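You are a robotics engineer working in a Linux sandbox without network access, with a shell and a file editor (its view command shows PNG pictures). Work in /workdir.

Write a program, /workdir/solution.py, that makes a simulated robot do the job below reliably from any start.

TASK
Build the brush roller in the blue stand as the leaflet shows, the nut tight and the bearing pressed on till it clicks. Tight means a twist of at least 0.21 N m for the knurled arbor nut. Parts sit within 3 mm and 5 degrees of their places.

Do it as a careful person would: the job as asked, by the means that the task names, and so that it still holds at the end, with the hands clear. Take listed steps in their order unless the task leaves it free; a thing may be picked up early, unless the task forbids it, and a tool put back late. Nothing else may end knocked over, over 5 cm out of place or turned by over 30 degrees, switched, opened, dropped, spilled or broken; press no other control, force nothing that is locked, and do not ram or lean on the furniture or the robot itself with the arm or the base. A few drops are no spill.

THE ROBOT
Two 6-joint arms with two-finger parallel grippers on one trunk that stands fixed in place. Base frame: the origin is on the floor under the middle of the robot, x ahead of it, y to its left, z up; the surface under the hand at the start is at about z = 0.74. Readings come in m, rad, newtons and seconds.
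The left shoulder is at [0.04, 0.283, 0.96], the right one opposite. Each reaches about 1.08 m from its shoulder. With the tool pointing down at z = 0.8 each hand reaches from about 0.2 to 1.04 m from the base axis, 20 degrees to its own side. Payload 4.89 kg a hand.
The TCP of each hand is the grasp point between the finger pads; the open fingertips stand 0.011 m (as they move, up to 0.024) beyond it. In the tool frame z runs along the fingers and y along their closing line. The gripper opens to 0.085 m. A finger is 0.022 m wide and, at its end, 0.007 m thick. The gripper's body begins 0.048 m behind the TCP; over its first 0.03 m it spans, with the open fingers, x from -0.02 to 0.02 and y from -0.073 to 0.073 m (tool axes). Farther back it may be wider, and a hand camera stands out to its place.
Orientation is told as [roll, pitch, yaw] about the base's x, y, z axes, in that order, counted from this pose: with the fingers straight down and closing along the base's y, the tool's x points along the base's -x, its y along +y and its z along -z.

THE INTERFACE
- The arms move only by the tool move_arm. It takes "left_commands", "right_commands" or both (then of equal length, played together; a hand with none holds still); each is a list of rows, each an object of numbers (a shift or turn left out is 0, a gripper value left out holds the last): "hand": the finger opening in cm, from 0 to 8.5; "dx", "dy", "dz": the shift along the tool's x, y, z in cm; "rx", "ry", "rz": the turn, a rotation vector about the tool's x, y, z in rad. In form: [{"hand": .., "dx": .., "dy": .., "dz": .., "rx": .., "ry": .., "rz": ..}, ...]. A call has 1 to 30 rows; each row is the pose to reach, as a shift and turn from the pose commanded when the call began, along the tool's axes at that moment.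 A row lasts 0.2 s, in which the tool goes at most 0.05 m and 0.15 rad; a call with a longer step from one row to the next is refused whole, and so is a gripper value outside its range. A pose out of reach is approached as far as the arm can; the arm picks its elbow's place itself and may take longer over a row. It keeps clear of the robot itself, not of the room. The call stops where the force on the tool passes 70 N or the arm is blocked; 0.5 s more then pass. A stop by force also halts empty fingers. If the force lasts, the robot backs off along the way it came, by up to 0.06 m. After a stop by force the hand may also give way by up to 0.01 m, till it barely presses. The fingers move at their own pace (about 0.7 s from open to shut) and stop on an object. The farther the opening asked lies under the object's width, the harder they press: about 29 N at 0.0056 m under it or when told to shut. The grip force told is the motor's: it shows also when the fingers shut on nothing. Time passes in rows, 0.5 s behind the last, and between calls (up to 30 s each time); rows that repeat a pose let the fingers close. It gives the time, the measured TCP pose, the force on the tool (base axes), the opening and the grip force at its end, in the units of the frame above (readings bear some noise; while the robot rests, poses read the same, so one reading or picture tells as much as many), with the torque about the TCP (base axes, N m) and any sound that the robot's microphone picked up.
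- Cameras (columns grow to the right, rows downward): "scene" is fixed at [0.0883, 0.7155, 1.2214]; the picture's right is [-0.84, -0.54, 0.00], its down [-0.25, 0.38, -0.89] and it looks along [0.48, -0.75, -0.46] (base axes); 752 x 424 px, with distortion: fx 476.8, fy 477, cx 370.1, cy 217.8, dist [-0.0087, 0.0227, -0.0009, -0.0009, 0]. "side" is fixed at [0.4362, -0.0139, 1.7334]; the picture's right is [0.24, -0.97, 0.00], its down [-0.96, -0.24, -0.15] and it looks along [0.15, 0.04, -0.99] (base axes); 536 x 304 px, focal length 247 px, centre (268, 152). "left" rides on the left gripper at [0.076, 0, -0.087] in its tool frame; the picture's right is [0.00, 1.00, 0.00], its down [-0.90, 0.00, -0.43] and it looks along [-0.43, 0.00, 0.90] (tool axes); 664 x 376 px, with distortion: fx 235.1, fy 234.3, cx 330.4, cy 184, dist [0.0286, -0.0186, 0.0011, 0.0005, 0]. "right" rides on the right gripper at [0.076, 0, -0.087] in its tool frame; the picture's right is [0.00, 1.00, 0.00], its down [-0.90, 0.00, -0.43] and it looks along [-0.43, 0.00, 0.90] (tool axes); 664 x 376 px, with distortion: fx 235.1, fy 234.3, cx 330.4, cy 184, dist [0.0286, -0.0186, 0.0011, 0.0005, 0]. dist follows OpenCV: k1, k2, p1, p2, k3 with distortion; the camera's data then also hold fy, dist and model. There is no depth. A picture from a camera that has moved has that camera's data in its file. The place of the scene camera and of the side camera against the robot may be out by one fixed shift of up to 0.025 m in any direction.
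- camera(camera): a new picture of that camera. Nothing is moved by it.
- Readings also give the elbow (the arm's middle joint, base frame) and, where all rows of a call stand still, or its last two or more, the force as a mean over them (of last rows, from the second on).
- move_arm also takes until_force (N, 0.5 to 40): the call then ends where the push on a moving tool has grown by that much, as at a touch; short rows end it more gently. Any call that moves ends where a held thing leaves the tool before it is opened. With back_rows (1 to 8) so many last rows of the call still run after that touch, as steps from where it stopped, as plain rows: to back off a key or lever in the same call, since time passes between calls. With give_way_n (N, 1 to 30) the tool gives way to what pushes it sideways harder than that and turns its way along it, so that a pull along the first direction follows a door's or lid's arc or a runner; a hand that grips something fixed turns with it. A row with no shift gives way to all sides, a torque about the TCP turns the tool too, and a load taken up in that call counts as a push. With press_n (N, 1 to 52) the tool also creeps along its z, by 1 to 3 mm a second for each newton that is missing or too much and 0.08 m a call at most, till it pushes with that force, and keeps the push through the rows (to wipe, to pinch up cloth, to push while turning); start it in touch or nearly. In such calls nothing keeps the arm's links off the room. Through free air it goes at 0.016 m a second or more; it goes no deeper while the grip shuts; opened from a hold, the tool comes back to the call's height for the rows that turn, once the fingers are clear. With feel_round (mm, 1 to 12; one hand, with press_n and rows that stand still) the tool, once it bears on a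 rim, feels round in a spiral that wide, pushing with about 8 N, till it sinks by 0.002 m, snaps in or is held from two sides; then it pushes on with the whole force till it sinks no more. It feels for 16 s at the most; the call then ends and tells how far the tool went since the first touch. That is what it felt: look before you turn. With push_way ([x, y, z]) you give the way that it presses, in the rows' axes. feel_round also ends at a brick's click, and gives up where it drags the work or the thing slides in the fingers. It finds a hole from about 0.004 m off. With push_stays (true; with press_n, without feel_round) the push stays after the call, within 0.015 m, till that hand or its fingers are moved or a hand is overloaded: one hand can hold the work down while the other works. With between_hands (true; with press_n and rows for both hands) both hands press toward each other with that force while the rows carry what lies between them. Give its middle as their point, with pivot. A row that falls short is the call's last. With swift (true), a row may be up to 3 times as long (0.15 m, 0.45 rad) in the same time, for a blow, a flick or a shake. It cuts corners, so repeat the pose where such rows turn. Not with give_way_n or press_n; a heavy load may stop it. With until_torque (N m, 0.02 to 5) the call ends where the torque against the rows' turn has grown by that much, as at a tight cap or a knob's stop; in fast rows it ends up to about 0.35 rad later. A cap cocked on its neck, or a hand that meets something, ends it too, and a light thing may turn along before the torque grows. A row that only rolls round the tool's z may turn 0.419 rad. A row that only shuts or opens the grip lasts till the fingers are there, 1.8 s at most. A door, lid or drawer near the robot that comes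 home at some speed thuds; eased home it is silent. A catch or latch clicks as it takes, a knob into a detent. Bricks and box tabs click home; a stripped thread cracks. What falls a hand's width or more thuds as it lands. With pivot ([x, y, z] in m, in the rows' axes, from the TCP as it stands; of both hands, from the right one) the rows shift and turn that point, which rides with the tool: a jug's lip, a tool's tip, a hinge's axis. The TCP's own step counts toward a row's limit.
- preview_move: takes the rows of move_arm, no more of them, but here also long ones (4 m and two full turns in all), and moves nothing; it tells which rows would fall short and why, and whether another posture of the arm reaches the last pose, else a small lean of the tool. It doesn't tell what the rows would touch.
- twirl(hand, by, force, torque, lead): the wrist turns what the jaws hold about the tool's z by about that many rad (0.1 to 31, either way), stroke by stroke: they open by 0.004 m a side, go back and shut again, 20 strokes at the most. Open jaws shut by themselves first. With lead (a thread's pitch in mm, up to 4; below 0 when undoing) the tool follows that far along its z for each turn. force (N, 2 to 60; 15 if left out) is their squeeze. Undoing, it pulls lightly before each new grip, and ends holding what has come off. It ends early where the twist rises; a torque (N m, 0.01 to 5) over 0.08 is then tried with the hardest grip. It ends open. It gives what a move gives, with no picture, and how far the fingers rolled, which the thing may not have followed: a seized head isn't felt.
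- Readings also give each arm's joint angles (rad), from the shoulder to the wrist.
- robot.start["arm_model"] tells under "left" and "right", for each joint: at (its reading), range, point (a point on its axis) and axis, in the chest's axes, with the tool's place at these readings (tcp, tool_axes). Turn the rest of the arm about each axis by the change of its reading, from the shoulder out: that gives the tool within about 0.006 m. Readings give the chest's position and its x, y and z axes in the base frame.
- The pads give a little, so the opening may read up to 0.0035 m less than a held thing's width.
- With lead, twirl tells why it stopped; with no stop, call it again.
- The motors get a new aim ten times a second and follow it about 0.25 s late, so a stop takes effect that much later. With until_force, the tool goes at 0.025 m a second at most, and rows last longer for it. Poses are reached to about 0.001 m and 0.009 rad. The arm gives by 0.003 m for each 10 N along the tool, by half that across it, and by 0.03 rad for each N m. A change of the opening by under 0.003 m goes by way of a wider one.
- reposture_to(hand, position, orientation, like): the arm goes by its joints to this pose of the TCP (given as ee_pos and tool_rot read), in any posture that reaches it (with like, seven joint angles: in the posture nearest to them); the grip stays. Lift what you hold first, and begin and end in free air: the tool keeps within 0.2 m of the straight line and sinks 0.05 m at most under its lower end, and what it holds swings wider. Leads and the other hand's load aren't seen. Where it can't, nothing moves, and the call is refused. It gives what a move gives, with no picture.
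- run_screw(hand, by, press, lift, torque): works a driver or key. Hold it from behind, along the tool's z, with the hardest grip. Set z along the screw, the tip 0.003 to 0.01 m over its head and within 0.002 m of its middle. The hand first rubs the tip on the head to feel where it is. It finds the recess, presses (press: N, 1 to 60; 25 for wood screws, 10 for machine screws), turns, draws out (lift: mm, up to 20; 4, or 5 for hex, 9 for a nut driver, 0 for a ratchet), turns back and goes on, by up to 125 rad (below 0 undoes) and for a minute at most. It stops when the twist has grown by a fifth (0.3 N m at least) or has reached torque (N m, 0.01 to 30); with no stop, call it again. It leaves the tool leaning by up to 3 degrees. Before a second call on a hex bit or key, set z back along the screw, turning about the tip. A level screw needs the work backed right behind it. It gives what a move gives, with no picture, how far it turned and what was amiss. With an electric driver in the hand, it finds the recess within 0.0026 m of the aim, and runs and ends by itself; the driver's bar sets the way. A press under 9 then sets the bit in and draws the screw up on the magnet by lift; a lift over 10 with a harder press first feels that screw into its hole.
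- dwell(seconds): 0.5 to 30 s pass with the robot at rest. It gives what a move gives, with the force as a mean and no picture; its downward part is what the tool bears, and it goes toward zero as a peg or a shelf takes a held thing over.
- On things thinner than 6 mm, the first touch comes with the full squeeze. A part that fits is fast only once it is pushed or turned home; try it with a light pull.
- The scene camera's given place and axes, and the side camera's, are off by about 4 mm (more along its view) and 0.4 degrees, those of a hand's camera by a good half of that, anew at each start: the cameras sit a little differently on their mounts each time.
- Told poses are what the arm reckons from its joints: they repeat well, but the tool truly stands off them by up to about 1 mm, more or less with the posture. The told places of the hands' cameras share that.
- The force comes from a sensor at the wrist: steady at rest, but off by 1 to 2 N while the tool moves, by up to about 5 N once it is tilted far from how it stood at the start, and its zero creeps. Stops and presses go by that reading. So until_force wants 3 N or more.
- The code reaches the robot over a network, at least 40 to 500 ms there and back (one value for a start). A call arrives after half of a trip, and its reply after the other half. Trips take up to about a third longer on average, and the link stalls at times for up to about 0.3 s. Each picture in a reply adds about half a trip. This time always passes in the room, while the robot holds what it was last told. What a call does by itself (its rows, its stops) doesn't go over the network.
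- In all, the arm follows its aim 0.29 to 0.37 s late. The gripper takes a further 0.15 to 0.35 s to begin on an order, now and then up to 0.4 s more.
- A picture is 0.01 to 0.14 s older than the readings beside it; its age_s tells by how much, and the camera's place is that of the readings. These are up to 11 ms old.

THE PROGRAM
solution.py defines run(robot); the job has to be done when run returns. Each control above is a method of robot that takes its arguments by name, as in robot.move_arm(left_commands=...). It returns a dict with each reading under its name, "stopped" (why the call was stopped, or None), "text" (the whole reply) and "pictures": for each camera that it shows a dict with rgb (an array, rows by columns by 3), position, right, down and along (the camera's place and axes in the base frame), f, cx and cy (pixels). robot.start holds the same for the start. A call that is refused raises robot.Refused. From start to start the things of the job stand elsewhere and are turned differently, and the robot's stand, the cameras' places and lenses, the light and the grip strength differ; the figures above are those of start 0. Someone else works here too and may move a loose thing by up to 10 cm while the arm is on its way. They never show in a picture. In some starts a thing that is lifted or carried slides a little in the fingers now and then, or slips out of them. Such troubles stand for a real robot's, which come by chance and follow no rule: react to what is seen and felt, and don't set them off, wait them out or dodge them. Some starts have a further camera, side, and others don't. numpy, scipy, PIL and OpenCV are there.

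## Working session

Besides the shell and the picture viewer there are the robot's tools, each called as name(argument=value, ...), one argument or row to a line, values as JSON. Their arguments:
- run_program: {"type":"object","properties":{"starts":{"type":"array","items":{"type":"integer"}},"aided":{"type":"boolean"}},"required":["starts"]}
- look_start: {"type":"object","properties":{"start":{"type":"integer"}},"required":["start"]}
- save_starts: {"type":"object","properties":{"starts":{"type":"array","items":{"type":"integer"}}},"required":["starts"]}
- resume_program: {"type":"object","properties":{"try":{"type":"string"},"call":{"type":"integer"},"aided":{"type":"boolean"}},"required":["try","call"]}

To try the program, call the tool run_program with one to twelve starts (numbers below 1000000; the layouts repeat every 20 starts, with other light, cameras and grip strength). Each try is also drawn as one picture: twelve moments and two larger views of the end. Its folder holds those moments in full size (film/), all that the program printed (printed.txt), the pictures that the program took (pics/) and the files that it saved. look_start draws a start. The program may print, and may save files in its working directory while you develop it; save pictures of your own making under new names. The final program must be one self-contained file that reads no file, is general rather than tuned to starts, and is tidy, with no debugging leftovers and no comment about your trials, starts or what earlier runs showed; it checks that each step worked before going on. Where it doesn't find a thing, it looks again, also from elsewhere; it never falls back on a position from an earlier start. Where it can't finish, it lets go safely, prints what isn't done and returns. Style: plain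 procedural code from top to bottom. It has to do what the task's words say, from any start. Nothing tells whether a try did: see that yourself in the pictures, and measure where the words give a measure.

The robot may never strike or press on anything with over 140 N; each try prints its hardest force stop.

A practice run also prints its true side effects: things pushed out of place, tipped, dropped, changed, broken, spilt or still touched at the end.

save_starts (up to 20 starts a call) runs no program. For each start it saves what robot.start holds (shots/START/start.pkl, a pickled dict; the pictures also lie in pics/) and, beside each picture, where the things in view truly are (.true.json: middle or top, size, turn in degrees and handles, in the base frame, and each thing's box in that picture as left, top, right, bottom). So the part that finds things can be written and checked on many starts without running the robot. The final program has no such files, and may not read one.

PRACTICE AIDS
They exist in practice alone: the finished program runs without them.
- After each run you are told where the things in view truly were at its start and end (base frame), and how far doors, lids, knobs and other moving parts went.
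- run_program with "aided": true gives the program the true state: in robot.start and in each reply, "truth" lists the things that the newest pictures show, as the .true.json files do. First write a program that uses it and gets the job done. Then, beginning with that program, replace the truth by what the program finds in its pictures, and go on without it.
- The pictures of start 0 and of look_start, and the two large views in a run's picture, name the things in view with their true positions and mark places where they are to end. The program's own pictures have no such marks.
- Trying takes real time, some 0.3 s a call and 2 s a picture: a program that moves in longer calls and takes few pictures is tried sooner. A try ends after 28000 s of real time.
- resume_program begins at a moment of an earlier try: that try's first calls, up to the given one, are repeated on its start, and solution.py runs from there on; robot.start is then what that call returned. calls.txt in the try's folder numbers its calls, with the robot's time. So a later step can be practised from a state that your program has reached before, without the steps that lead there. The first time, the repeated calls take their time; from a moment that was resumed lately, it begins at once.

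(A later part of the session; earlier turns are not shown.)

```bash
cd /workdir && ls dev | head -100 && wc -l dev/main.py && sed -n 1,420p dev/main.py
```

```text
__pycache__
base.py
cases.py
data.py
debug.py
drops.py
exp_drop.py
exp_drop2.py
exp_drop3.py
exp_drop4.py
exp_flipb.py
exp_flipn.py
exp_nut.py
exp_nut2.py
exp_rings.py
fixcases.py
fixcases2.py
geo.py
main.py
mk.sh
mont.py
more.py
mounts.pkl
resume.py
runlog.py
show.py
summ.py
t_arb.py
t_arbor.py
t_arbor2.py
t_arbor3.py
t_arbor4.py
t_b72.py
t_b72b.py
t_cal.py
t_close.py
t_crops.py
t_dims.py
t_edge.py
t_expo.py
t_find.py
t_find2.py
t_flip.py
t_hand.py
t_ik.py
t_miss.py
t_n116.py
t_nutfp.py
t_nutrim.py
t_odd.py
t_odd10.py
t_odd11.py
t_odd12.py
t_odd2.py
t_odd3.py
t_odd4.py
t_odd5.py
t_odd6.py
t_odd7.py
t_odd8.py
t_odd9.py
t_phantom.py
t_reach.py
t_seat.py
t_seat2.py
t_seat3.py
t_seat4.py
t_seat5.py
t_slide.py
t_stats.py
v0.py
v1.py
v2.py
v3.py
v3b.py
v4.py
v5.py
v5b.py
v6.py
1287 dev/main.py
"""Builds the brush roller: arbor into the stand, rings on in the leaflet's order, nut tight, bearing clicked on.

Things are found with the hand cameras: by their colour against the wooden table first, then by fitting their edges.
Lengths are in m. A ring's place is the middle of its top face, the arbor's the middle of its foot.
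"""
import re

import cv2
import numpy as np
from scipy.optimize import least_squares
from scipy.spatial.transform import Rotation

ORDER = ('flange', 'steel brush', 'spacer', 'brass brush', 'spacer', 'nylon brush', 'flange', 'nut', 'bearing')

# Sizes, the radii of the circles seen on top, and the colours of face and rim against the wood (see TINT).
BRUSH = dict(radius=0.0275, height=0.021, circles=(0.016, 0.0085), wall=False)
PARTS = {
    'flange': dict(radius=0.021, height=0.0107, circles=(0.0207, 0.0088), wall=True,
                   face=(-0.8, -0.19, -0.43), rim=(-0.8, -0.14, -0.33)),
    'spacer': dict(radius=0.014, height=0.0107, circles=(0.0137, 0.0085), wall=True,
                   face=(0.22, -0.18, -0.4), rim=(-0.18, -0.01, -0.03)),
    'steel brush': dict(BRUSH, face=(-0.2, -0.55, -1.15), rim=(-0.15, -0.26, -0.6)),
    'brass brush': dict(BRUSH, face=(0.05, 0.01, 0.94), rim=(-0.76, 0.11, 1.33)),
    'nylon brush': dict(BRUSH, face=(-0.4, 0.95, 0.2), rim=(-0.85, 0.8, 0.16)),
    'nut': dict(radius=0.0165, height=0.014, circles=(0.0163, 0.0087), wall=True,
                face=(-0.1, -0.03, 0.06), rim=(-0.35, 0.03, 0.13)),
    'bearing': dict(radius=0.016, height=0.010, circles=(0.0158, 0.0135, 0.009, 0.0062), wall=False,
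                    face=(0.05, 0.21, 0.03), rim=(-0.2, -0.01, -0.07)),
}
# The stand's plate, block and socket: half length, half width, height.
PLATE, BLOCK, SOCKET = (0.0498, 0.060, 0.0125), (0.0262, 0.0262, 0.050), (0.0079, 0.0079, 0.050)
# Heights on the arbor over its foot.
SQUARE, COLLAR, GRIP, THREAD, SHOULDER, ARBOR = 0.032, 0.040, 0.147, 0.158, 0.164, 0.182
SHAFT, STUB, LEAD = 0.016, 0.012, 0.002
HOLDER = 0.008
TIGHT = 0.21

TABLE = 0.74
FOOT = TABLE + BLOCK[2] - SQUARE
TRAVEL = FOOT + ARBOR + 0.045
HIGH = 1.08
PALM = 0.046
BASE = np.array([0.06, 0.42])
MEETING = np.array([0.5, 0.0, 1.08])
UP = np.array([0.0, 0.0, 1.0])
LEVEL = np.eye(3)
DOWN = np.diag([-1.0, 1.0, -1.0])
CELL = 0.002
MAP = np.stack(np.meshgrid(np.arange(0.15, 1.15, CELL), np.arange(-0.75, 0.75, CELL), [0.0], indexing='ij'), -1)[:, :, 0]
# Log RGB to brightness, redness and yellowness.
TINT = np.array([[1 / 3, 1 / 3, 1 / 3], [1, -1, 0], [0.5, 0.5, -1]], np.float32)
# Where the hands look from, round by round: x, y, z and forward tilt.
LOOKOUTS = (
    ((0.50, -0.22, 1.06, 0.0), (0.74, -0.20, 1.06, 0.2), (0.50, 0.28, 1.06, 0.0), (0.74, 0.28, 1.06, 0.2)),
    ((0.62, -0.38, 1.0, 0.0), (0.76, -0.05, 1.0, 0.2), (0.52, -0.03, 1.0, 0.0),
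     (0.52, 0.15, 1.0, 0.0), (0.78, 0.15, 1.0, 0.2), (0.66, 0.44, 1.0, 0.0)),
    ((0.36, -0.25, 1.02, 0.0), (0.80, -0.35, 1.02, 0.3), (0.64, -0.12, 1.02, 0.0),
     (0.64, 0.10, 1.02, 0.0), (0.80, 0.40, 1.02, 0.3), (0.36, 0.25, 1.02, 0.0)),
)


# ---------------------------------------------------------------- pictures

def turned(roll=0.0, pitch=0.0, yaw=0.0):
    return Rotation.from_euler('xyz', [roll, pitch, yaw]).as_matrix()


def at_height(place, z):
    return np.array([place[0], place[1], z])


def apart(a, b):
    return np.hypot(a[0] - b[0], a[1] - b[1])


def distance_to(place):
    return np.hypot(MAP[..., 0] - place[0], MAP[..., 1] - place[1])


def against_wood(rgb):
    """Each pixel's tint less that of the bare table round it, which takes out the light and the colour cast."""
    tint = np.log(rgb + 4) @ TINT.T
    woody = (np.abs(tint[..., 1] - 0.23) < 0.15) & (np.abs(tint[..., 2] - 0.5) < 0.25)
    woody[int(0.55 * len(rgb)):] = False
    usual = np.median(tint[woody] if woody.any() else tint[0], 0)
    # Where wood or brass is overexposed, the red that is cut off follows from the green.
    burnt = (rgb[..., 0] > 248) & (rgb[..., 2] < 0.7 * rgb[..., 1])
    tint += (burnt * np.maximum(usual[1] - tint[..., 1], 0))[..., None] * TINT[:, 0]
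    weight = (np.abs(tint - usual) < [0.7, 0.07, 0.13]).all(-1).astype(np.float32)[..., None] + 1e-4
    nearby = cv2.GaussianBlur(weight * np.where(weight > 1, tint, usual), (0, 0), 22)
    return tint - nearby / cv2.GaussianBlur(weight, (0, 0), 22)[..., None]


def remount(view, mount):
    """The view with its camera shifted and turned on its mount."""
    axes = Rotation.from_rotvec(mount[3:]).as_matrix() @ view['told axes']
    return dict(view, axes=axes, eye=view['told eye'] + mount[:3] @ view['told axes'])


def make_view(picture, mount):
    rgb = cv2.GaussianBlur(picture['rgb'].astype(np.float32), (0, 0), 0.6)
    view = {'tint': against_wood(rgb),
            'across': cv2.Scharr(rgb, cv2.CV_32F, 1, 0) / 32,
            'downward': cv2.Scharr(rgb, cv2.CV_32F, 0, 1) / 32,
            'told eye': np.array(picture['position'], float),
            'told axes': np.array([picture['right'], picture['down'], picture['along']], float),
            'focal': np.array([picture['f'], picture.get('fy', picture['f'])]),
            'centre': np.array([picture['cx'], picture['cy']]) - 1.0,
            'dist': picture.get('dist', np.zeros(5))}
    return remount(view, mount)


def project(view, points):
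    local = (points - view['eye']) @ view['axes'].T
    depth = np.maximum(local[..., 2], 1e-3)
    x, y = local[..., 0] / depth, local[..., 1] / depth
    k1, k2, p1, p2, k3 = view['dist']
    r2 = np.minimum(x * x + y * y, 3.0)
    gain = 1 + r2 * (k1 + r2 * (k2 + r2 * k3))
    bent = np.stack([x * gain + 2 * p1 * x * y + p2 * (r2 + 2 * x * x),
                     y * gain + 2 * p2 * x * y + p1 * (r2 + 2 * y * y)], -1)
    return bent * view['focal'] + view['centre']


def sample(image, pixels):
    flat = np.clip(pixels, -9, 9999).reshape(-1, 2).astype(np.float32)
    padded = np.pad(flat, ((0, -len(flat) % 1024), (0, 0))).reshape(-1, 1024, 2)
    values = cv2.remap(image, padded, None, cv2.INTER_LINEAR)
    return values.reshape(-1, 3)[:len(flat)].reshape(*pixels.shape[:-1], 3)


def in_sight(view, points):
    """Whether points show in the part of the picture that the fingers leave free, and not too slantwise."""
    height, width = view['tint'].shape[:2]
    share = project(view, points) / [width, height]
    steep = np.linalg.norm((points - view['eye'])[..., :2], axis=-1) < 1.3 * (view['eye'][2] - points[..., 2])
    return steep & (np.abs(share - [0.5, 0.28]) < [0.495, 0.275]).all(-1)


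# ---------------------------------------------------------------- fitting edges

def arc(radius, z, middle=0.0, span=2 * np.pi, pieces=12):
    angle = middle + span * ((np.arange(pieces)[:, None] + np.linspace(0, 1, 5)) / pieces - 0.5)
    return np.stack([radius * np.cos(angle), radius * np.sin(angle), np.full_like(angle, z)], -1)


def straight(a, b, pieces):
    share = (np.arange(pieces)[:, None] + np.linspace(0, 1, 5)) / pieces
    return np.array(a) + share[..., None] * (np.array(b) - np.array(a))


def stand_outline(eye):
    lines = []
    for (x, y, top), pieces in ((PLATE, 8), (BLOCK, 5), (SOCKET, 2)):
        corners = np.array([[x, y], [-x, y], [-x, -y], [x, -y]])
        for a, b in zip(corners, np.roll(corners, 1, 0)):
            z = 0.0 if top == PLATE[2] and (eye[:2] - (a + b) / 2) @ (a + b) > 0 else top
            side = straight([*(a + 0.05 * (b - a)), z], [*(b + 0.05 * (a - b)), z], pieces)
            sight = side[:, 2, None] + np.linspace(0, 1, 80)[:, None] * (eye - side[:, 2, None])
            hidden = (np.abs(sight) < np.add(BLOCK, 0.004)).all(-1).any(-1)
            lines.append(side[~hidden | (top == BLOCK[2])])
    return lines


def outline(kind, eye):
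    """Short pieces of a thing's edges as they show from the eye, all in the thing's own axes."""
    facing = np.arctan2(eye[1], eye[0])
    if kind == 'stand':
        lines = stand_outline(eye)
    elif kind == 'tip':
        lines = [arc(0.0047, ARBOR, facing, pieces=8), arc(0.006, ARBOR - 0.0013, facing, 4.4, 6)]
    elif kind == 'arbor':
        lines = [arc(0.0138, COLLAR, facing, 4.4, 8), arc(0.0073, SHOULDER - 0.001, facing, 2.6, 4),
                 arc(0.0047, ARBOR, facing, pieces=8)]
        for side in turned(yaw=facing)[:, 1] * [[1], [-1]]:
            lines.append(straight(0.0078 * side + 0.05 * UP, 0.0078 * side + 0.13 * UP, 6))
            lines.append(straight(0.006 * side + 0.168 * UP, 0.006 * side + 0.18 * UP, 2))
    else:
        part = PARTS[kind]
        near, far = (0.0, 0.0004 - part['height']) if eye[2] > 0 else (-part['height'], -0.0004)
        lines = [arc(radius, near, facing) for radius in part['circles']]
        if part['wall'] and np.hypot(eye[0], eye[1]) > 2 * part['radius']:
            lines.append(arc(part['circles'][0], far, facing, 2.0, 4))
    return np.concatenate(lines)


def edge_pixels(view, lines):
    pixels = project(view, lines)
    step = np.diff(pixels, axis=-2)
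    normal = step[..., ::-1] * [1, -1] / (np.linalg.norm(step, axis=-1, keepdims=True) + 1e-9)
    return (pixels[..., 1:, :] + pixels[..., :-1, :]) / 2, normal


def contrast(view, middle, normal):
    change = sample(view['across'], middle) * normal[..., :1] + sample(view['downward'], middle) * normal[..., 1:]
    return np.linalg.norm(change.mean(-2), axis=-1)


def fit(views, kind, place, frame, shift, turn=(0, 0, 0), step=0.001, rounds=3):
    """Searches shifts and turns along the frame's axes, ever finer, for the pose with the sharpest edges."""
    outlines = [outline(kind, frame.T @ (view['eye'] - place)) for view in views]
    reach, best = np.array([*shift, *turn], float), np.zeros(6)
    steps = step * np.repeat([1.0, 8 if kind == 'arbor' else 25 if kind == 'stand' else 60], 3)
    for _ in range(rounds):
        spans = [np.arange(-round(far / each), round(far / each) + 1) * each for far, each in zip(reach, steps)]
        trials = best + np.stack(np.meshgrid(*spans, indexing='ij'), -1).reshape(-1, 6)
        places, frames = place + trials[:, :3] @ frame.T, frame @ Rotation.from_rotvec(trials[:, 3:]).as_matrix()
        sharpness = np.zeros(len(trials))
        for view, lines in zip(views, outlines):
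            for some in np.array_split(np.arange(len(trials)), len(trials) // 1000 + 1):
                points = lines.reshape(-1, 3) @ frames[some].transpose(0, 2, 1) + places[some, None]
                sharpness[some] += np.sqrt(contrast(view, *edge_pixels(view, points.reshape(-1, *lines.shape)))).mean(-1)
        k = sharpness.argmax()
        best, reach, steps = trials[k], steps * (reach > 0), steps / 3
    return places[k], frames[k], sharpness[k] / len(views)


def fit_mount(views, place, frame):
    """How the camera truly sits on its mount, and where the stand is, from views of the stand from two sides."""
    poses = [fit([view], 'stand', place, frame, (0.009, 0.009, 0), (0, 0, 0.025), rounds=2)[:2] for view in views]
    guess = np.array([0, 0, 0, 0, 0, 0, place[0], place[1], np.arctan2(frame[1, 0], frame[0, 0])])

    def misses(guess, edges):
        all_misses = [0.6 * guess[:6] / np.repeat([0.002, 0.004], 3)]
        for view, points, found, normals in edges:
            points = at_height(guess[6:], TABLE) + points @ turned(yaw=guess[8]).T
            miss = ((project(remount(view, guess[:6]), points) - found) * normals).sum(1)
            all_misses.append(miss / (1 + (miss / 0.5) ** 2) ** 0.25)
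        return np.concatenate(all_misses)

    for reach in (3.0, 2.0, 2.0, 1.5):
        edges, shifts = [], np.linspace(-reach, reach, 41)
        for view, (place, frame) in zip(views, poses):
            view = remount(view, guess[:6])
            lines = outline('stand', frame.T @ (view['eye'] - place))
            middle, normal = edge_pixels(view, place + lines @ frame.T)
            strength = contrast(view, middle + shifts[:, None, None, None] * normal, normal)
            best = strength.argmax(0)
            good = (best > 0) & (best < len(shifts) - 1) & (strength.max(0) > 1.5)
            found = middle.mean(1) + shifts[best, None] * normal.mean(1)
            edges.append((view, lines[good, 2], found[good], normal.mean(1)[good]))
        result = least_squares(misses, guess, x_scale=0.001, args=(edges,))
        guess = result.x
        poses = [(at_height(guess[6:], TABLE), turned(yaw=guess[8]))] * len(views)
    return guess[:6], poses[0], np.median(np.abs(result.fun))


# ---------------------------------------------------------------- finding things

def overhead(view, height):
    """The picture laid on the map at this height over the table, and which of the map it covers."""
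    points = MAP + (TABLE + height) * UP
    return sample(view['tint'], project(view, points)), in_sight(view, points)


def share_of_views(views, height, test):
    maps = [overhead(view, height) for view in views]
    return sum(1.0 * (test(tint) & seen) for tint, seen in maps) / np.maximum(sum(1 * seen for _, seen in maps), 1)


def is_wood(tint):
    return (np.abs(tint - [-0.1, 0, 0]) < [0.5, 0.1, 0.2]).all(-1)


def is_blue(tint):
    return (tint[..., 1] < -0.55) & (tint[..., 2] < -0.8)


def is_grey(tint):
    return (np.abs(tint[..., 1:] - [-0.2, -0.42]) < [0.16, 0.28]).all(-1)


def is_steel(tint):
    return (tint[..., 1] > -0.45) & (tint[..., 2] < -0.17)


def is_backdrop(tint):
    return is_wood(tint) | is_blue(tint)


def without_specks(mask, width):
    kernel = np.ones([int(width / CELL) | 1] * 2, np.uint8)
    return cv2.morphologyEx(mask.astype(np.uint8), cv2.MORPH_OPEN, kernel) > 0


def bare_table(view):
    tint, seen = overhead(view, 0.0)
    return without_specks(is_wood(tint) & seen, 0.018)


def ring_mean(image, inner, outer):
    reach = np.arange(-int(outer / CELL), int(outer / CELL) + 1) * CELL
    radius = np.hypot(reach, reach[:, None])
    kernel = ((radius >= inner) & (radius <= outer)).astype(np.float32)
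    return cv2.filter2D(image.astype(np.float32), -1, kernel / kernel.sum())


def peaks(score, least, count):
    """The best cells of a map, well apart."""
    score, cells = score.copy(), []
    while len(cells) < count and score.max() > least:
        cells.append(np.unravel_index(score.argmax(), score.shape))
        score[distance_to(MAP[cells[-1]]) < 0.025] = least
    return cells


def colour_miss(tint, kind, zone):
    expected = np.array(PARTS[kind][zone])
    slack = np.array([0.28, 0.05, 0.1]) + [0.1, 0.2, 0.2] * np.abs(expected)
    return (((tint - expected) / slack) ** 2).sum(-1) * (0.4 if kind == 'bearing' else 1)


def tints_round(view, place, radius, middle=0.0, span=2 * np.pi):
    """The tints along an arc; near the camera over a wider band, so that they blur as they do from afar."""
    band = 0.0042 * np.sqrt(max(0, 1 - (np.linalg.norm(view['eye'] - place) / 0.25) ** 2))
    points = [arc(radius + off, 0.0, middle, span).reshape(-1, 3) for off in np.linspace(-band, band, 7)]
    return sample(view['tint'], project(view, place + np.array(points))).mean(0)


def unlikeness(view, kind, place, sharpness):
    """How little the picture at this place looks like such a part: under 5 it passes for one."""
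    bore, face, rim = (tints_round(view, place, radius) for radius in (0.003, 0.0115, 0.0185))
    colours = colour_miss(face, kind, 'face').mean() + 0.5 * colour_miss(rim.mean(0), kind, 'rim')
    # The nut is much like the wood: its outline may hardly show, but its bore must.
    darkness, least_sharpness = (1.0, 3.2) if kind == 'nut' else (0.3, 4.0)
    return colours + 15 * max(0, bore[:, 0].mean() + darkness) + 5 * max(0, least_sharpness - sharpness)


def find_parts(view, known):
    """The parts that lie flat in the view. Where one is known to lie, less likeness will do."""
    found = []
    for kind, part in PARTS.items():
        tint, seen = overhead(view, part['height'])
        crowded = 15 * np.maximum(0, 0.45 - ring_mean(is_wood(tint), 0.034, 0.042))
        miss = ring_mean(np.minimum(colour_miss(tint, kind, 'face'), 20), 0.010, 0.013) + crowded
        miss += 6 * np.maximum(ring_mean(tint[..., 0], 0, 0.005) + 1.3, 0) + 99 * (ring_mean(seen, 0, 0.02) < 0.99)
        for cell in peaks(-miss, -8, 6):
            place = at_height(MAP[cell], TABLE + part['height'])
            place, _, sharpness = fit([view], kind, place, LEVEL, (0.004, 0.004, 0), rounds=2)
            found.append(dict(kind=kind, place=place, miss=unlikeness(view, kind, place, sharpness) + crowded[cell]))
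    kept = []
    for part in sorted(found, key=lambda part: part['miss']):
        familiar = any(old['kind'] == part['kind'] and apart(old['place'], part['place']) < 0.012 for old in known)
        if part['miss'] < (9 if familiar else 5) and all(apart(part['place'], other['place']) > 0.025 for other in kept):
            kept.append(part)
    return kept


def steepest(views, place):
    """The view that shows this place best, or None."""
    showing = [view for view in views if in_sight(view, place + arc(0.025, 0.0)).all()]
    return min(showing, key=lambda view: apart(view['eye'], place), default=None)


def find_stand(views):
    blue, wood = share_of_views(views, PLATE[2], is_blue), share_of_views(views, PLATE[2], is_wood)
    score = np.minimum(ring_mean(blue, 0.036, 0.05), 0.7) + ring_mean(wood, 0.085, 0.1) - ring_mean(wood, 0, 0.055)
    for cell in peaks(score, 1.0, 2):
        place = at_height(MAP[cell], TABLE)
        view = steepest(views, place)
        if view:
            place, frame, _ = fit([view], 'stand', place, LEVEL, (0.016, 0.016, 0), (0, 0, np.pi / 2), 0.002, 1)
            place, frame, sharpness = fit([view], 'stand', place, frame, (0.003, 0.003, 0), (0, 0, 0.05), rounds=2)
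            if sharpness > 2.7:
                return place, frame
    return None


def find_holders(views):
    """Places that look like the arbor's grey holder, the likeliest first."""
    grey, wood = share_of_views(views, HOLDER, is_grey), share_of_views(views, HOLDER, is_wood)
    score = ring_mean(grey, 0, 0.026) + ring_mean(wood, 0.04, 0.05) - ring_mean(wood, 0.021, 0.025)
    return [at_height(MAP[cell], TABLE + HOLDER) for cell in peaks(score, 1.1, 3)]


def find_lying_arbor(views, area):
    """The middle of the arbor and its heading from foot to top if it lies in this area of the map, else None."""
    # Its shape from above, zone by zone: weight, from and to along it, from and to beside it.
    zones = ((1.0, 0.0, ARBOR, 0.0, 0.005), (-1.0, 0.0, ARBOR, 0.015, 0.021), (0.3, SQUARE, COLLAR, 0.008, 0.014),
             (-0.15, 0.012, 0.027, 0.01, 0.014), (-0.15, 0.045, 0.06, 0.01, 0.014),
             (-0.1, -0.014, -0.002, 0.0, 0.008), (-0.1, ARBOR + 0.002, ARBOR + 0.014, 0.0, 0.008))
    covered = (1 - share_of_views(views, 0.012, is_backdrop)).astype(np.float32)
    grid = np.stack(np.meshgrid(*[np.arange(-55, 56) * CELL] * 2, indexing='ij'), -1)
    found, best = None, 0.7
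    for heading in np.arange(0, 2 * np.pi, 0.04):
        along, beside = (grid @ turned(yaw=heading)[:2, :2] + [ARBOR / 2, 0]).transpose(2, 0, 1)
        kernel = np.zeros(along.shape, np.float32)
        for weight, start, end, inner, outer in zones:
            zone = (along >= start) & (along <= end) & (np.abs(beside) >= inner) & (np.abs(beside) <= outer)
            kernel += weight * zone / zone.sum()
        score = cv2.filter2D(covered, -1, kernel, borderType=cv2.BORDER_REPLICATE) * area
        for cell in peaks(score, best, 1):
            found, best = (at_height(MAP[cell], TABLE + 0.011), heading), score[cell]
    return found


def find_standing_arbor(views, near):
    """The foot of the arbor and no heading if it stands about here, on the table or on anything low, else None."""
    lifts, scores = np.arange(0, BLOCK[2] + 0.001, 0.005), []
    for lift in lifts:
        # The polished shaft mirrors the table; only the tip, the thread and the collar show as steel.
        score = 0
        for z, inner, outer in ((ARBOR, 0.0, 0.004), (GRIP, 0.0, 0.005), (COLLAR, 0.009, 0.013)):
            steel = share_of_views(views, lift + z, is_steel)
            score += (ring_mean(steel, inner, outer) - 0.5 * ring_mean(steel, 0.017, 0.022)) / 3
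        scores.append(score * (distance_to(near) < 0.15))
    score, lift = np.max(scores, 0), lifts[np.argmax(scores, 0)]
    for cell in peaks(score, 0.65, 3):
        place = at_height(MAP[cell], TABLE + lift[cell])
        showing = [view for view in views if in_sight(view, place + 0.1 * UP)]
        if len(showing) > 1:
            place, _, sharpness = fit(showing, 'arbor', place, LEVEL, (0.004, 0.004, 0.012), step=0.002)
            if sharpness * score[cell] > 2.2:
                return place, None
    return None


def stands_out(view, kind, place, frame):
    """From 0 to 1: how well a ring in this pose fills its outline in the picture and has only backdrop round it."""
    part, eye = PARTS[kind], frame.T @ (view['eye'] - place)
```

```bash
cd /workdir && sed -n 420,860p dev/main.py
```

```text
    part, eye = PARTS[kind], frame.T @ (view['eye'] - place)
    rims = np.concatenate([arc(part['radius'], z) for z in (0.0, -part['height'])]).reshape(-1, 3)
    hull = cv2.convexHull(np.clip(project(view, place + rims @ frame.T), -999, 999).round().astype(np.int32))
    shape = cv2.fillConvexPoly(np.zeros(view['tint'].shape[:2], np.uint8), hull, 1)
    halo = cv2.dilate(shape, np.ones((9, 9))) > cv2.dilate(shape, np.ones((3, 3)))
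    if not halo.any():
        return 0.0
    filled = 1 - is_backdrop(view['tint'][shape > 0]).mean()
    if abs(eye[2]) > 0.5 * np.linalg.norm(eye):
        # The nut and the bearing are much like the wood, but their faces tell. A slanted face is lighter or darker.
        face = place + arc(0.0112, 0.0 if eye[2] > 0 else -part['height']) @ frame.T
        tints = part['face'] + (sample(view['tint'], project(view, face)) - part['face']) * [0.4, 1, 1]
        filled = max(filled, 1 - np.minimum(colour_miss(tints, kind, 'face'), 20).mean() / 8)
    return filled * is_backdrop(view['tint'][halo]).mean()


def find_askew(views, kind, spot):
    """How much this spot looks like such a ring, however it lies, and the middle and the axis that fit best."""
    half, rough, fine = PARTS[kind]['height'] / 2, [], []
    for tilt, count, step in ((0.0, 1, 0.0), (0.4, 6, np.pi / 3), (0.8, 10, np.pi / 5), (np.pi / 2, 8, np.pi / 8)):
        for frame in (turned(pitch=tilt, yaw=k * step) for k in range(count)):
            place = at_height(spot, TABLE + 0.017) + half * frame[:, 2]
            rough.append(fit(views, kind, place, frame, (0.012, 0.012, 0.012), step=0.002, rounds=1))
    for place, frame, _ in sorted(rough, key=lambda pose: -pose[2])[:6]:
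        place, frame, sharpness = fit(views, kind, place, frame, (0.002, 0.002, 0.002), (0.24, 0.24, 0), 0.002, 2)
        share = np.mean([stands_out(view, kind, place, frame) for view in views])
        fine.append((sharpness, share, place - half * frame[:, 2], frame[:, 2]))
    _, _, middle, axis = max(fine, key=lambda pose: pose[0] + pose[1])
    return max(sharpness * share for sharpness, share, _, _ in fine), middle, axis


# ---------------------------------------------------------------- moving

def reading(arm, name):
    return np.array(arm['reply'][arm['name'] + '_' + name])


def measured_pose(arm):
    return reading(arm, 'ee_pos'), turned(*reading(arm, 'tool_rot')) @ DOWN


def yaw_of(frame):
    return np.arctan2(-frame[0, 1], frame[1, 1])


def wrist(arm):
    """How far the hand is yawed from the middle of its wrist's range."""
    return arm['side'] * reading(arm, 'joint angles')[-1]


def finger_reach(opening):
    """How far the fingertips stand beyond the TCP: the fingers swing on links."""
    return np.sqrt(0.0573 ** 2 - (opening / 2 - 0.0055) ** 2) - 0.0327


def send(arm, steps, place, frame, opening=None, **guard):
    """Plays rows and keeps track of the commanded pose. Returns whether the call was stopped."""
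    rows = [dict(zip(('dx', 'dy', 'dz', 'rx', 'ry', 'rz'), map(float, step * np.repeat([100, 1], 3)))) for step in steps]
    if opening is not None:
        rows = [dict(row, hand=100 * float(opening)) for row in rows]
    arm['reply'] = arm['robot'].move_arm(**{arm['name'] + '_commands': rows}, **guard)
    stopped = bool(arm['reply']['stopped'])
    arm['clicked'] |= bool(re.search(r'heard.*(snap|click)', arm['reply']['text']))
    true_place, true_frame = measured_pose(arm)
    trust = 1.0 if stopped or 'press_n' in guard or np.linalg.norm(true_place - place) > 0.004 else 0.3
    arm['place'] = place + trust * (true_place - place)
    arm['frame'] = frame @ Rotation.from_rotvec(trust * Rotation.from_matrix(frame.T @ true_frame).as_rotvec()).as_matrix()
    return stopped


def move(arm, place, frame=None, opening=None, step=0.045, hold=1, **guard):
    frame = arm['frame'] if frame is None else frame
    shift, turn = arm['frame'].T @ (place - arm['place']), Rotation.from_matrix(arm['frame'].T @ frame).as_rotvec()
    count = int(max(np.linalg.norm(shift) / step, np.linalg.norm(turn) / 0.14)) + 1
    if count + hold > 30:
        halfway = (arm['place'] + place) / 2, arm['frame'] @ Rotation.from_rotvec(turn / 2).as_matrix()
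        return move(arm, *halfway, opening, step, 0, **guard) or move(arm, place, frame, opening, step, hold, **guard)
    shares = np.minimum(np.arange(1, count + hold + 1) / count, 1)
    return send(arm, shares[:, None] * np.concatenate([shift, turn]), place, frame, opening, **guard)


def roll(arm, angle, sink=0.0, step=0.4, hold=0, **guard):
    """Turns the hand about its own axis, clockwise from above, and sinks along it."""
    count = int(abs(angle) / step) + 1
    shares = np.minimum(np.arange(1, count + hold + 1) / count, 1)
    place, frame = arm['place'] + sink * arm['frame'][:, 2], arm['frame'] @ turned(yaw=angle)
    return send(arm, shares[:, None] * np.array([0, 0, sink, 0, 0, angle]), place, frame, **guard)


def turn_to(arm, yaw):
    goal = (yaw - yaw_of(arm['frame']) + wrist(arm) + np.pi) % (2 * np.pi) - np.pi
    for _ in range(5):
        if abs(wrist(arm) - goal) < 0.15:
            return
        roll(arm, np.clip(wrist(arm) - goal, -3, 3))
    raise RuntimeError('the wrist is blocked')


def set_fingers(arm, opening):
    send(arm, np.zeros((2, 6)), arm['place'], arm['frame'], opening)


def holds(arm, width):
    return abs(reading(arm, 'gripper_width') - width) < 0.003


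def look(arm):
    return make_view(arm['robot'].camera(camera=arm['name'])['pictures'][arm['name']], arm['mount'])


def within_reach(arm, place):
    """The place, drawn in toward the arm's base if the upright hand can't get that far."""
    reach = np.hypot(np.sqrt(0.817 ** 2 - (place[2] - 0.718) ** 2) + 0.1, 0.133) - 0.018
    base = at_height(BASE * [1, arm['side']], place[2])
    return base + (place - base) * min(1, reach / apart(place, base))


def rise(arm):
    if arm['place'][2] < TRAVEL - 0.005:
        move(arm, within_reach(arm, at_height(arm['place'], TRAVEL)), step=0.035, hold=0)


def travel(arm, place, z=TRAVEL, opening=None, pitch=0.0, step=0.045):
    """Goes over everything on the table to above this place, the hand unturned."""
    rise(arm)
    turn_to(arm, 0.0)
    arm['parked'] = False
    move(arm, within_reach(arm, at_height(place, z)), turned(pitch=pitch) @ DOWN, opening, step)


def park(arm):
    if not arm['parked']:
        travel(arm, arm['rest'], arm['rest'][2])
        arm['parked'] = True


def other_arm(job, arm):
    return next(other for other in job['arms'] if other is not arm)


def arm_for(job, place):
    """The arm to work at this place; the other gets out of its way."""
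    arm, other = sorted(job['arms'], key=lambda arm: 0.02 * arm['parked'] - arm['side'] * place[1])
    park(other)
    return arm


def beside_known(job, margin):
    """The map without the stand's block, the holder, the known parts and this much round them."""
    known = [(part['place'], PARTS[part['kind']]['radius']) for part in job['parts']]
    known += [(job['stand'][0], 0.031), (job['holder'], 0.025)]
    return np.all([distance_to(place) > radius + margin for place, radius in known], 0)


def unknown_ground(job):
    """The part of the map where neither the table nor a thing of the job has been seen."""
    return ~job['bare'] & beside_known(job, 0.01) & (distance_to(job['stand'][0]) > 0.09)


def under_large_things(job):
    """The part of the map that is off the table or under large things such as the leaflet."""
    return without_specks(unknown_ground(job), 0.062)


def bare_spot(job, arm):
    """A place on the table, at this arm's side, with nothing near it."""
    roomy = (ring_mean(job['bare'], 0, 0.07) > 0.97) & beside_known(job, 0.07)
    cost = distance_to((0.47, 0.45 * arm['side'])) + 9 * ~roomy
    return at_height(MAP[np.unravel_index(cost.argmin(), cost.shape)], TABLE)


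def obstacles(job, near):
    """Level discs round this place that the hand must keep clear of: x, y, z and radius."""
    (stand, frame), holder = job['stand'], job['holder']
    arbor = at_height(stand, FOOT) if job['stack'] else holder
    things = [(*part['place'], PARTS[part['kind']]['radius']) for part in job['parts']]
    things += [(*holder, 0.034), (*(holder + SQUARE * UP), 0.017)]
    things += [(*(arbor + z * UP), 0.009) for z in np.linspace(COLLAR, ARBOR, 12)]
    if job['stack']:
        things += [(*at_height(stand, z), BRUSH['radius']) for z in np.linspace(FOOT + COLLAR, job['stack'], 10)]
    for x, y, z in (PLATE, *((*BLOCK[:2], z) for z in np.linspace(PLATE[2], BLOCK[2], 4))):
        for edge in np.linspace(-1, 1, 13):
            for point in ((edge * x, y), (edge * x, -y), (x, edge * y), (-x, edge * y)):
                things.append((*(stand + frame @ [*point, z]), 0.0))
    things = np.array(things + [(x, y, TRAVEL, 0.0) for x, y, _ in MAP[::4, ::4][under_large_things(job)[::4, ::4]]])
    return things[np.hypot(*(things[:, :2] - near[:2]).T) < 0.25]


def clearance(things, place, frame, opening):
    """The least sideways gap between the obstacles and the hand: fingers, links, body and camera."""
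    local, gap = (things[:, :3] - place) @ frame, 1.0
    boxes = ((-0.011, 0.011, opening / 2 + 0.01, 0.028), (-0.014, 0.014, opening / 2 + 0.022, -0.011),
             (-0.02, 0.02, 0.073, -0.036), (-0.045, 0.1, 0.045, -0.058))
    for x_from, x_to, half_width, tip in boxes:
        outside = np.abs(local[:, :2] - [(x_from + x_to) / 2, 0]) - [(x_to - x_from) / 2, half_width]
        gaps = np.linalg.norm(np.maximum(outside, 0), axis=1) + np.minimum(outside.max(1), 0) - things[:, 3]
        gap = min(gap, gaps[local[:, 2] < tip].min(initial=1.0))
    return gap


def clear_yaw(job, arm, place, opening, wish=0.0):
    """The yaw near the wish in which the hand gets from where it hovers down to the place with room to spare."""
    things, way = obstacles(job, place), np.linspace(arm['place'], place, 5)
    yaws = yaw_of(arm['frame']) - wrist(arm) + np.linspace(-2.9, 2.9, 59)
    gaps = np.array([min(clearance(things, spot, turned(yaw=yaw) @ DOWN, opening) for spot in way) for yaw in yaws])
    best = (np.minimum(gaps, 0.02) - 0.002 * np.abs(yaws - wish)).argmax()
    return yaws[best], gaps[best]


def in_hand(arm, place, frame):
    """A pose in the tool's axes."""
    tool_place, tool_frame = measured_pose(arm)
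    return tool_frame.T @ (place - tool_place), tool_frame.T @ frame


def from_hand(arm, held):
    tool_place, tool_frame = measured_pose(arm)
    return tool_place + tool_frame @ held[0], tool_frame @ held[1]


def bring(arm, held, place, yaw=0.0, **how):
    """Moves the held thing, upright, to the place."""
    frame = turned(yaw=yaw) @ held[1].T
    return move(arm, place - frame @ held[0], frame, **how)


def carries(arm):
    """Whether the hand still has its load. Over the stand, fingers that lost a ring may have shut on the arbor."""
    if not arm['load'] or holds(arm, 0.0):
        return False
    return holds(arm, arm['load']['width']) or apart(arm['place'], arm['stand']) > 0.02


def set_down(arm):
    """Sets what the hand still holds down at its home, lets go and rises."""
    load = arm['load']
    if carries(arm):
        travel(arm, load['home'], step=0.025)
    if carries(arm):
        bring(arm, load['held'], at_height(load['home'], from_hand(arm, load['held'])[0][2]), hold=2)
        bring(arm, load['held'], load['home'] - 0.01 * UP, step=0.004, until_force=5)
    set_fingers(arm, min(reading(arm, 'gripper_width') + 0.014, 0.085))
    arm['load'] = None
    rise(arm)
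    set_fingers(arm, 0.085)


# ---------------------------------------------------------------- looking about

def behind_roller(job, view, place):
    sight = np.linspace(place, view['eye'], 60)
    return ((np.hypot(*(sight - job['stand'][0])[:, :2].T) < 0.03) & (sight[:, 2] < (job['stack'] or 0) + 0.005)).any()


def on_plate(job, places):
    stand, frame = job['stand']
    return (np.abs((places - stand) @ frame)[..., :2] < PLATE[:2]).all(-1)


def on_fixture(job, view, place):
    """Whether what shows at this place is of the stand, the holder or the roller."""
    return on_plate(job, place) or apart(place, job['holder']) < 0.038 or behind_roller(job, view, place)


def take_in(job, view):
    """Brings the list of loose parts and the map of bare table up to date, and returns the parts in the view."""
    job['bare'] |= bare_table(view)
    found = [part for part in find_parts(view, job['parts']) if not on_fixture(job, view, part['place'])]
    job['parts'] = found + [old for old in job['parts'] if all(apart(old['place'], new['place']) > 0.025 for new in found)]
    return found


def survey(job, lookouts):
    views = []
    for x, y, z, tilt in lookouts:
        arm = arm_for(job, (x, y))
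        travel(arm, (x, y), z, 0.085, -tilt)
        views.append(dict(look(arm), arm=arm))
    return views


def round_about(place, z, spread):
    """Lookouts that show this place from four sides."""
    return [(place[0] + ahead, place[1] + aside, z, 0.0)
            for ahead, aside in ((-0.01, -spread), (0.09, -spread), (0.09, spread), (-0.01, spread))]


def confirm_arbor(job, place):
    """Looks from straight above whether the arbor stands about here, and returns its place or None."""
    arm = arm_for(job, place)
    travel(arm, place, max(TRAVEL, place[2] + ARBOR + 0.055), 0.085)
    place, _, sharpness = fit([look(arm)], 'arbor', place, LEVEL, (0.016, 0.016, 0), rounds=2)
    return place if sharpness > 2.4 else None


def calibrate(job, arm):
    """Looks at the stand from high and low and from two sides, to learn how this hand's camera sits."""
    park(other_arm(job, arm))
    stand, frame = job['stand']
    low, views = at_height(stand, TABLE + BLOCK[2] + 0.04), []
    travel(arm, stand, opening=0.085)
    for wish in (0.0, -2.6 * arm['side']):
        rise(arm)
        yaw, gap = clear_yaw(job, arm, low, 0.085, wish)
        turn_to(arm, yaw)
        move(arm, at_height(stand, TRAVEL), turned(yaw=yaw) @ DOWN)
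        views.append(look(arm))
        if gap > 0.005:
            move(arm, low, step=0.035)
            views.append(look(arm))
    arm['mount'], job['stand'], miss = fit_mount(views, stand, frame)
    if miss > 0.6:
        raise RuntimeError('the stand does not show clearly')
    arm['stand'] = job['stand'][0]


def get_bearings(job):
    """Finds the stand and the arbor, calibrates the cameras and lists the loose parts."""
    views = []
    for lookouts in LOOKOUTS:
        views += survey(job, lookouts)
        job['stand'] = find_stand(views)
        places = [place for place in find_holders(views) if job['stand'] and apart(place, job['stand'][0]) > 0.07]
        job['holder'] = next((place for place in (confirm_arbor(job, place) for place in places) if place is not None), None)
        if job['holder'] is not None:
            break
    else:
        raise RuntimeError('the stand and the arbor were not found')
    job['bare'] = np.any([bare_table(view) for view in views], 0)
    for arm in sorted(job['arms'], key=lambda arm: arm['side'] * job['holder'][1]):
        calibrate(job, arm)
    for view in views:
        take_in(job, remount(view, view['arm']['mount']))


# ---------------------------------------------------------------- the arbor

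def grip_arbor(job, arm, place):
    """Grips the standing arbor and lifts it. Returns whether it is in the hand."""
    place = confirm_arbor(job, place)
    if place is None:
        return False
    move(arm, arm['place'], opening=0.045, hold=0)
    move(arm, place + (ARBOR + 0.035) * UP)
    move(arm, place + GRIP * UP, step=0.005, until_force=6)
    place, _, sharpness = fit([look(arm)], 'arbor', place, LEVEL, (0.005, 0.005, 0.006))
    if sharpness < 2.4:
        return False
    move(arm, place + GRIP * UP)
    set_fingers(arm, 0.0)
    if not holds(arm, SHAFT):
        set_fingers(arm, 0.045)
        return False
    if apart(place, job['holder']) < 0.015:
        job['holder'] = at_height(place, TABLE + HOLDER)
    arm['load'] = dict(held=in_hand(arm, place, LEVEL), home=place, width=SHAFT)
    move(arm, arm['place'] + 0.07 * UP, step=0.012)
    return holds(arm, SHAFT)


def sink_arbor(arm, held, socket):
    """Sets the foot on the socket and turns it under a light push till the square drops in. Returns whether it did."""
    rim = TABLE + BLOCK[2]
    bring(arm, held, at_height(socket, rim + 0.005), step=0.02)
    bring(arm, held, at_height(socket, rim - 0.008), step=0.002, until_force=4)
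    for yaw in np.arange(0, -1.8, -0.065):
        foot = from_hand(arm, held)[0]
        if foot[2] < rim - 0.005 or not holds(arm, SHAFT):
            break
        bring(arm, held, at_height(socket, foot[2]), yaw, hold=3, press_n=6)
    if from_hand(arm, held)[0][2] < rim - 0.003:
        move(arm, arm['place'], hold=14, press_n=8)
    return from_hand(arm, held)[0][2] < FOOT + 0.012


def seat_arbor(job, arm):
    """Carries the arbor to the stand, measures both in one picture and sinks it in. Returns whether it sits there."""
    for _ in range(3):
        held = arm['load']['held']
        for spot in (arm['place'], arm['stand'] + [0.06, 0, 0]):
            move(arm, at_height(spot, TABLE + BLOCK[2] + 0.025 + held[0][2]), DOWN, step=0.012, hold=2)
            if not holds(arm, SHAFT):
                return False
        view = look(arm)
        socket = fit([view], 'stand', arm['stand'], job['stand'][1], (0.002, 0.002, 0))[0]
        *steady, sharpness = fit([view], 'arbor', *from_hand(arm, held), (0.004, 0.001, 0.008))
        foot, tilted, best = fit([view], 'arbor', *steady, (0.012, 0, 0.003), (0, 0.08, 0))
        held = in_hand(arm, *((foot + [0.002, 0, 0], tilted @ turned(pitch=-0.015)) if best > 1.07 * sharpness else steady))
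        arm['load']['held'] = held
        if sink_arbor(arm, held, socket):
            set_fingers(arm, 0.05)
            arm['load'] = None
            travel(arm, arm['stand'])
            view, foot = look(arm), at_height(arm['stand'], FOOT)
            seated, perched = (fit([view], 'arbor', foot + lift * UP, LEVEL, (0.001, 0.001, 0))[2] for lift in (0.0, SQUARE))
            return seated > max(2.4, perched)
        if not holds(arm, SHAFT):
            break
    return False


def find_arbor(job, arm):
    """Looks for the arbor under the hand and then all over the table. Returns its place and, if it lies, its heading."""
    move(arm, within_reach(arm, at_height(arm['place'], HIGH)), step=0.035)
    lost, on_table = arm['place'], ring_mean(unknown_ground(job), 0, 0.05) < 0.1
    for lookouts in (round_about(lost, HIGH, 0.1), round_about(lost + [0.03, 0, 0], HIGH, 0.15), *LOOKOUTS):
        near = lost
        for _ in range(2):
            views = survey(job, lookouts)
            found = find_standing_arbor(views, near) or find_lying_arbor(views, on_table)
            if not found:
                break
            for view in views:
                take_in(job, view)
            near = found[0]
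            lookouts = round_about(near, HIGH - 0.04, 0.06)
        if found:
            return found
    raise RuntimeError('the arbor got away and was not found')


def pick_up_lying(job, arm, middle, heading):
    """Grips the lying arbor across its shaft, so that it can be set down on its foot."""
    frame, along = turned(yaw=heading + np.pi) @ DOWN, turned(yaw=heading)[:, 0]
    foot, things = middle - ARBOR / 2 * along, obstacles(job, middle)
    spots = [at_height(foot + far * along, TABLE + 0.002 + finger_reach(SHAFT)) for far in (0.11, 0.1, 0.12, 0.09, 0.08)]
    spot = max(spots, key=lambda spot: min(clearance(things, spot, frame, 0.034), 0.004))
    travel(arm, spot, opening=0.034)
    turn_to(arm, heading + np.pi)
    move(arm, spot + 0.06 * UP, frame, step=0.03)
    if move(arm, spot, step=0.004, until_force=6):
        # A finger has landed on something beside the arbor: roll it clear of that first.
        spot = max(spot + frame[:, 1] * [[0.025], [-0.025]], key=lambda spot: clearance(things, spot, frame, 0.034))
        move(arm, at_height(spot, arm['place'][2] + 0.001), step=0.004, until_force=6)
        move(arm, spot, step=0.004, until_force=6)
    set_fingers(arm, 0.0)
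    if holds(arm, SHAFT):
        # Its collar keeps the foot a little higher than the top.
        held = in_hand(arm, foot + 0.005 * UP, LEVEL)[0] * [1, 0, 1], DOWN @ turned(pitch=-np.pi / 2 - 0.055)
        arm['load'] = dict(held=held, home=bare_spot(job, arm), width=SHAFT)
        move(arm, arm['place'] + 0.06 * UP, step=0.012)
```

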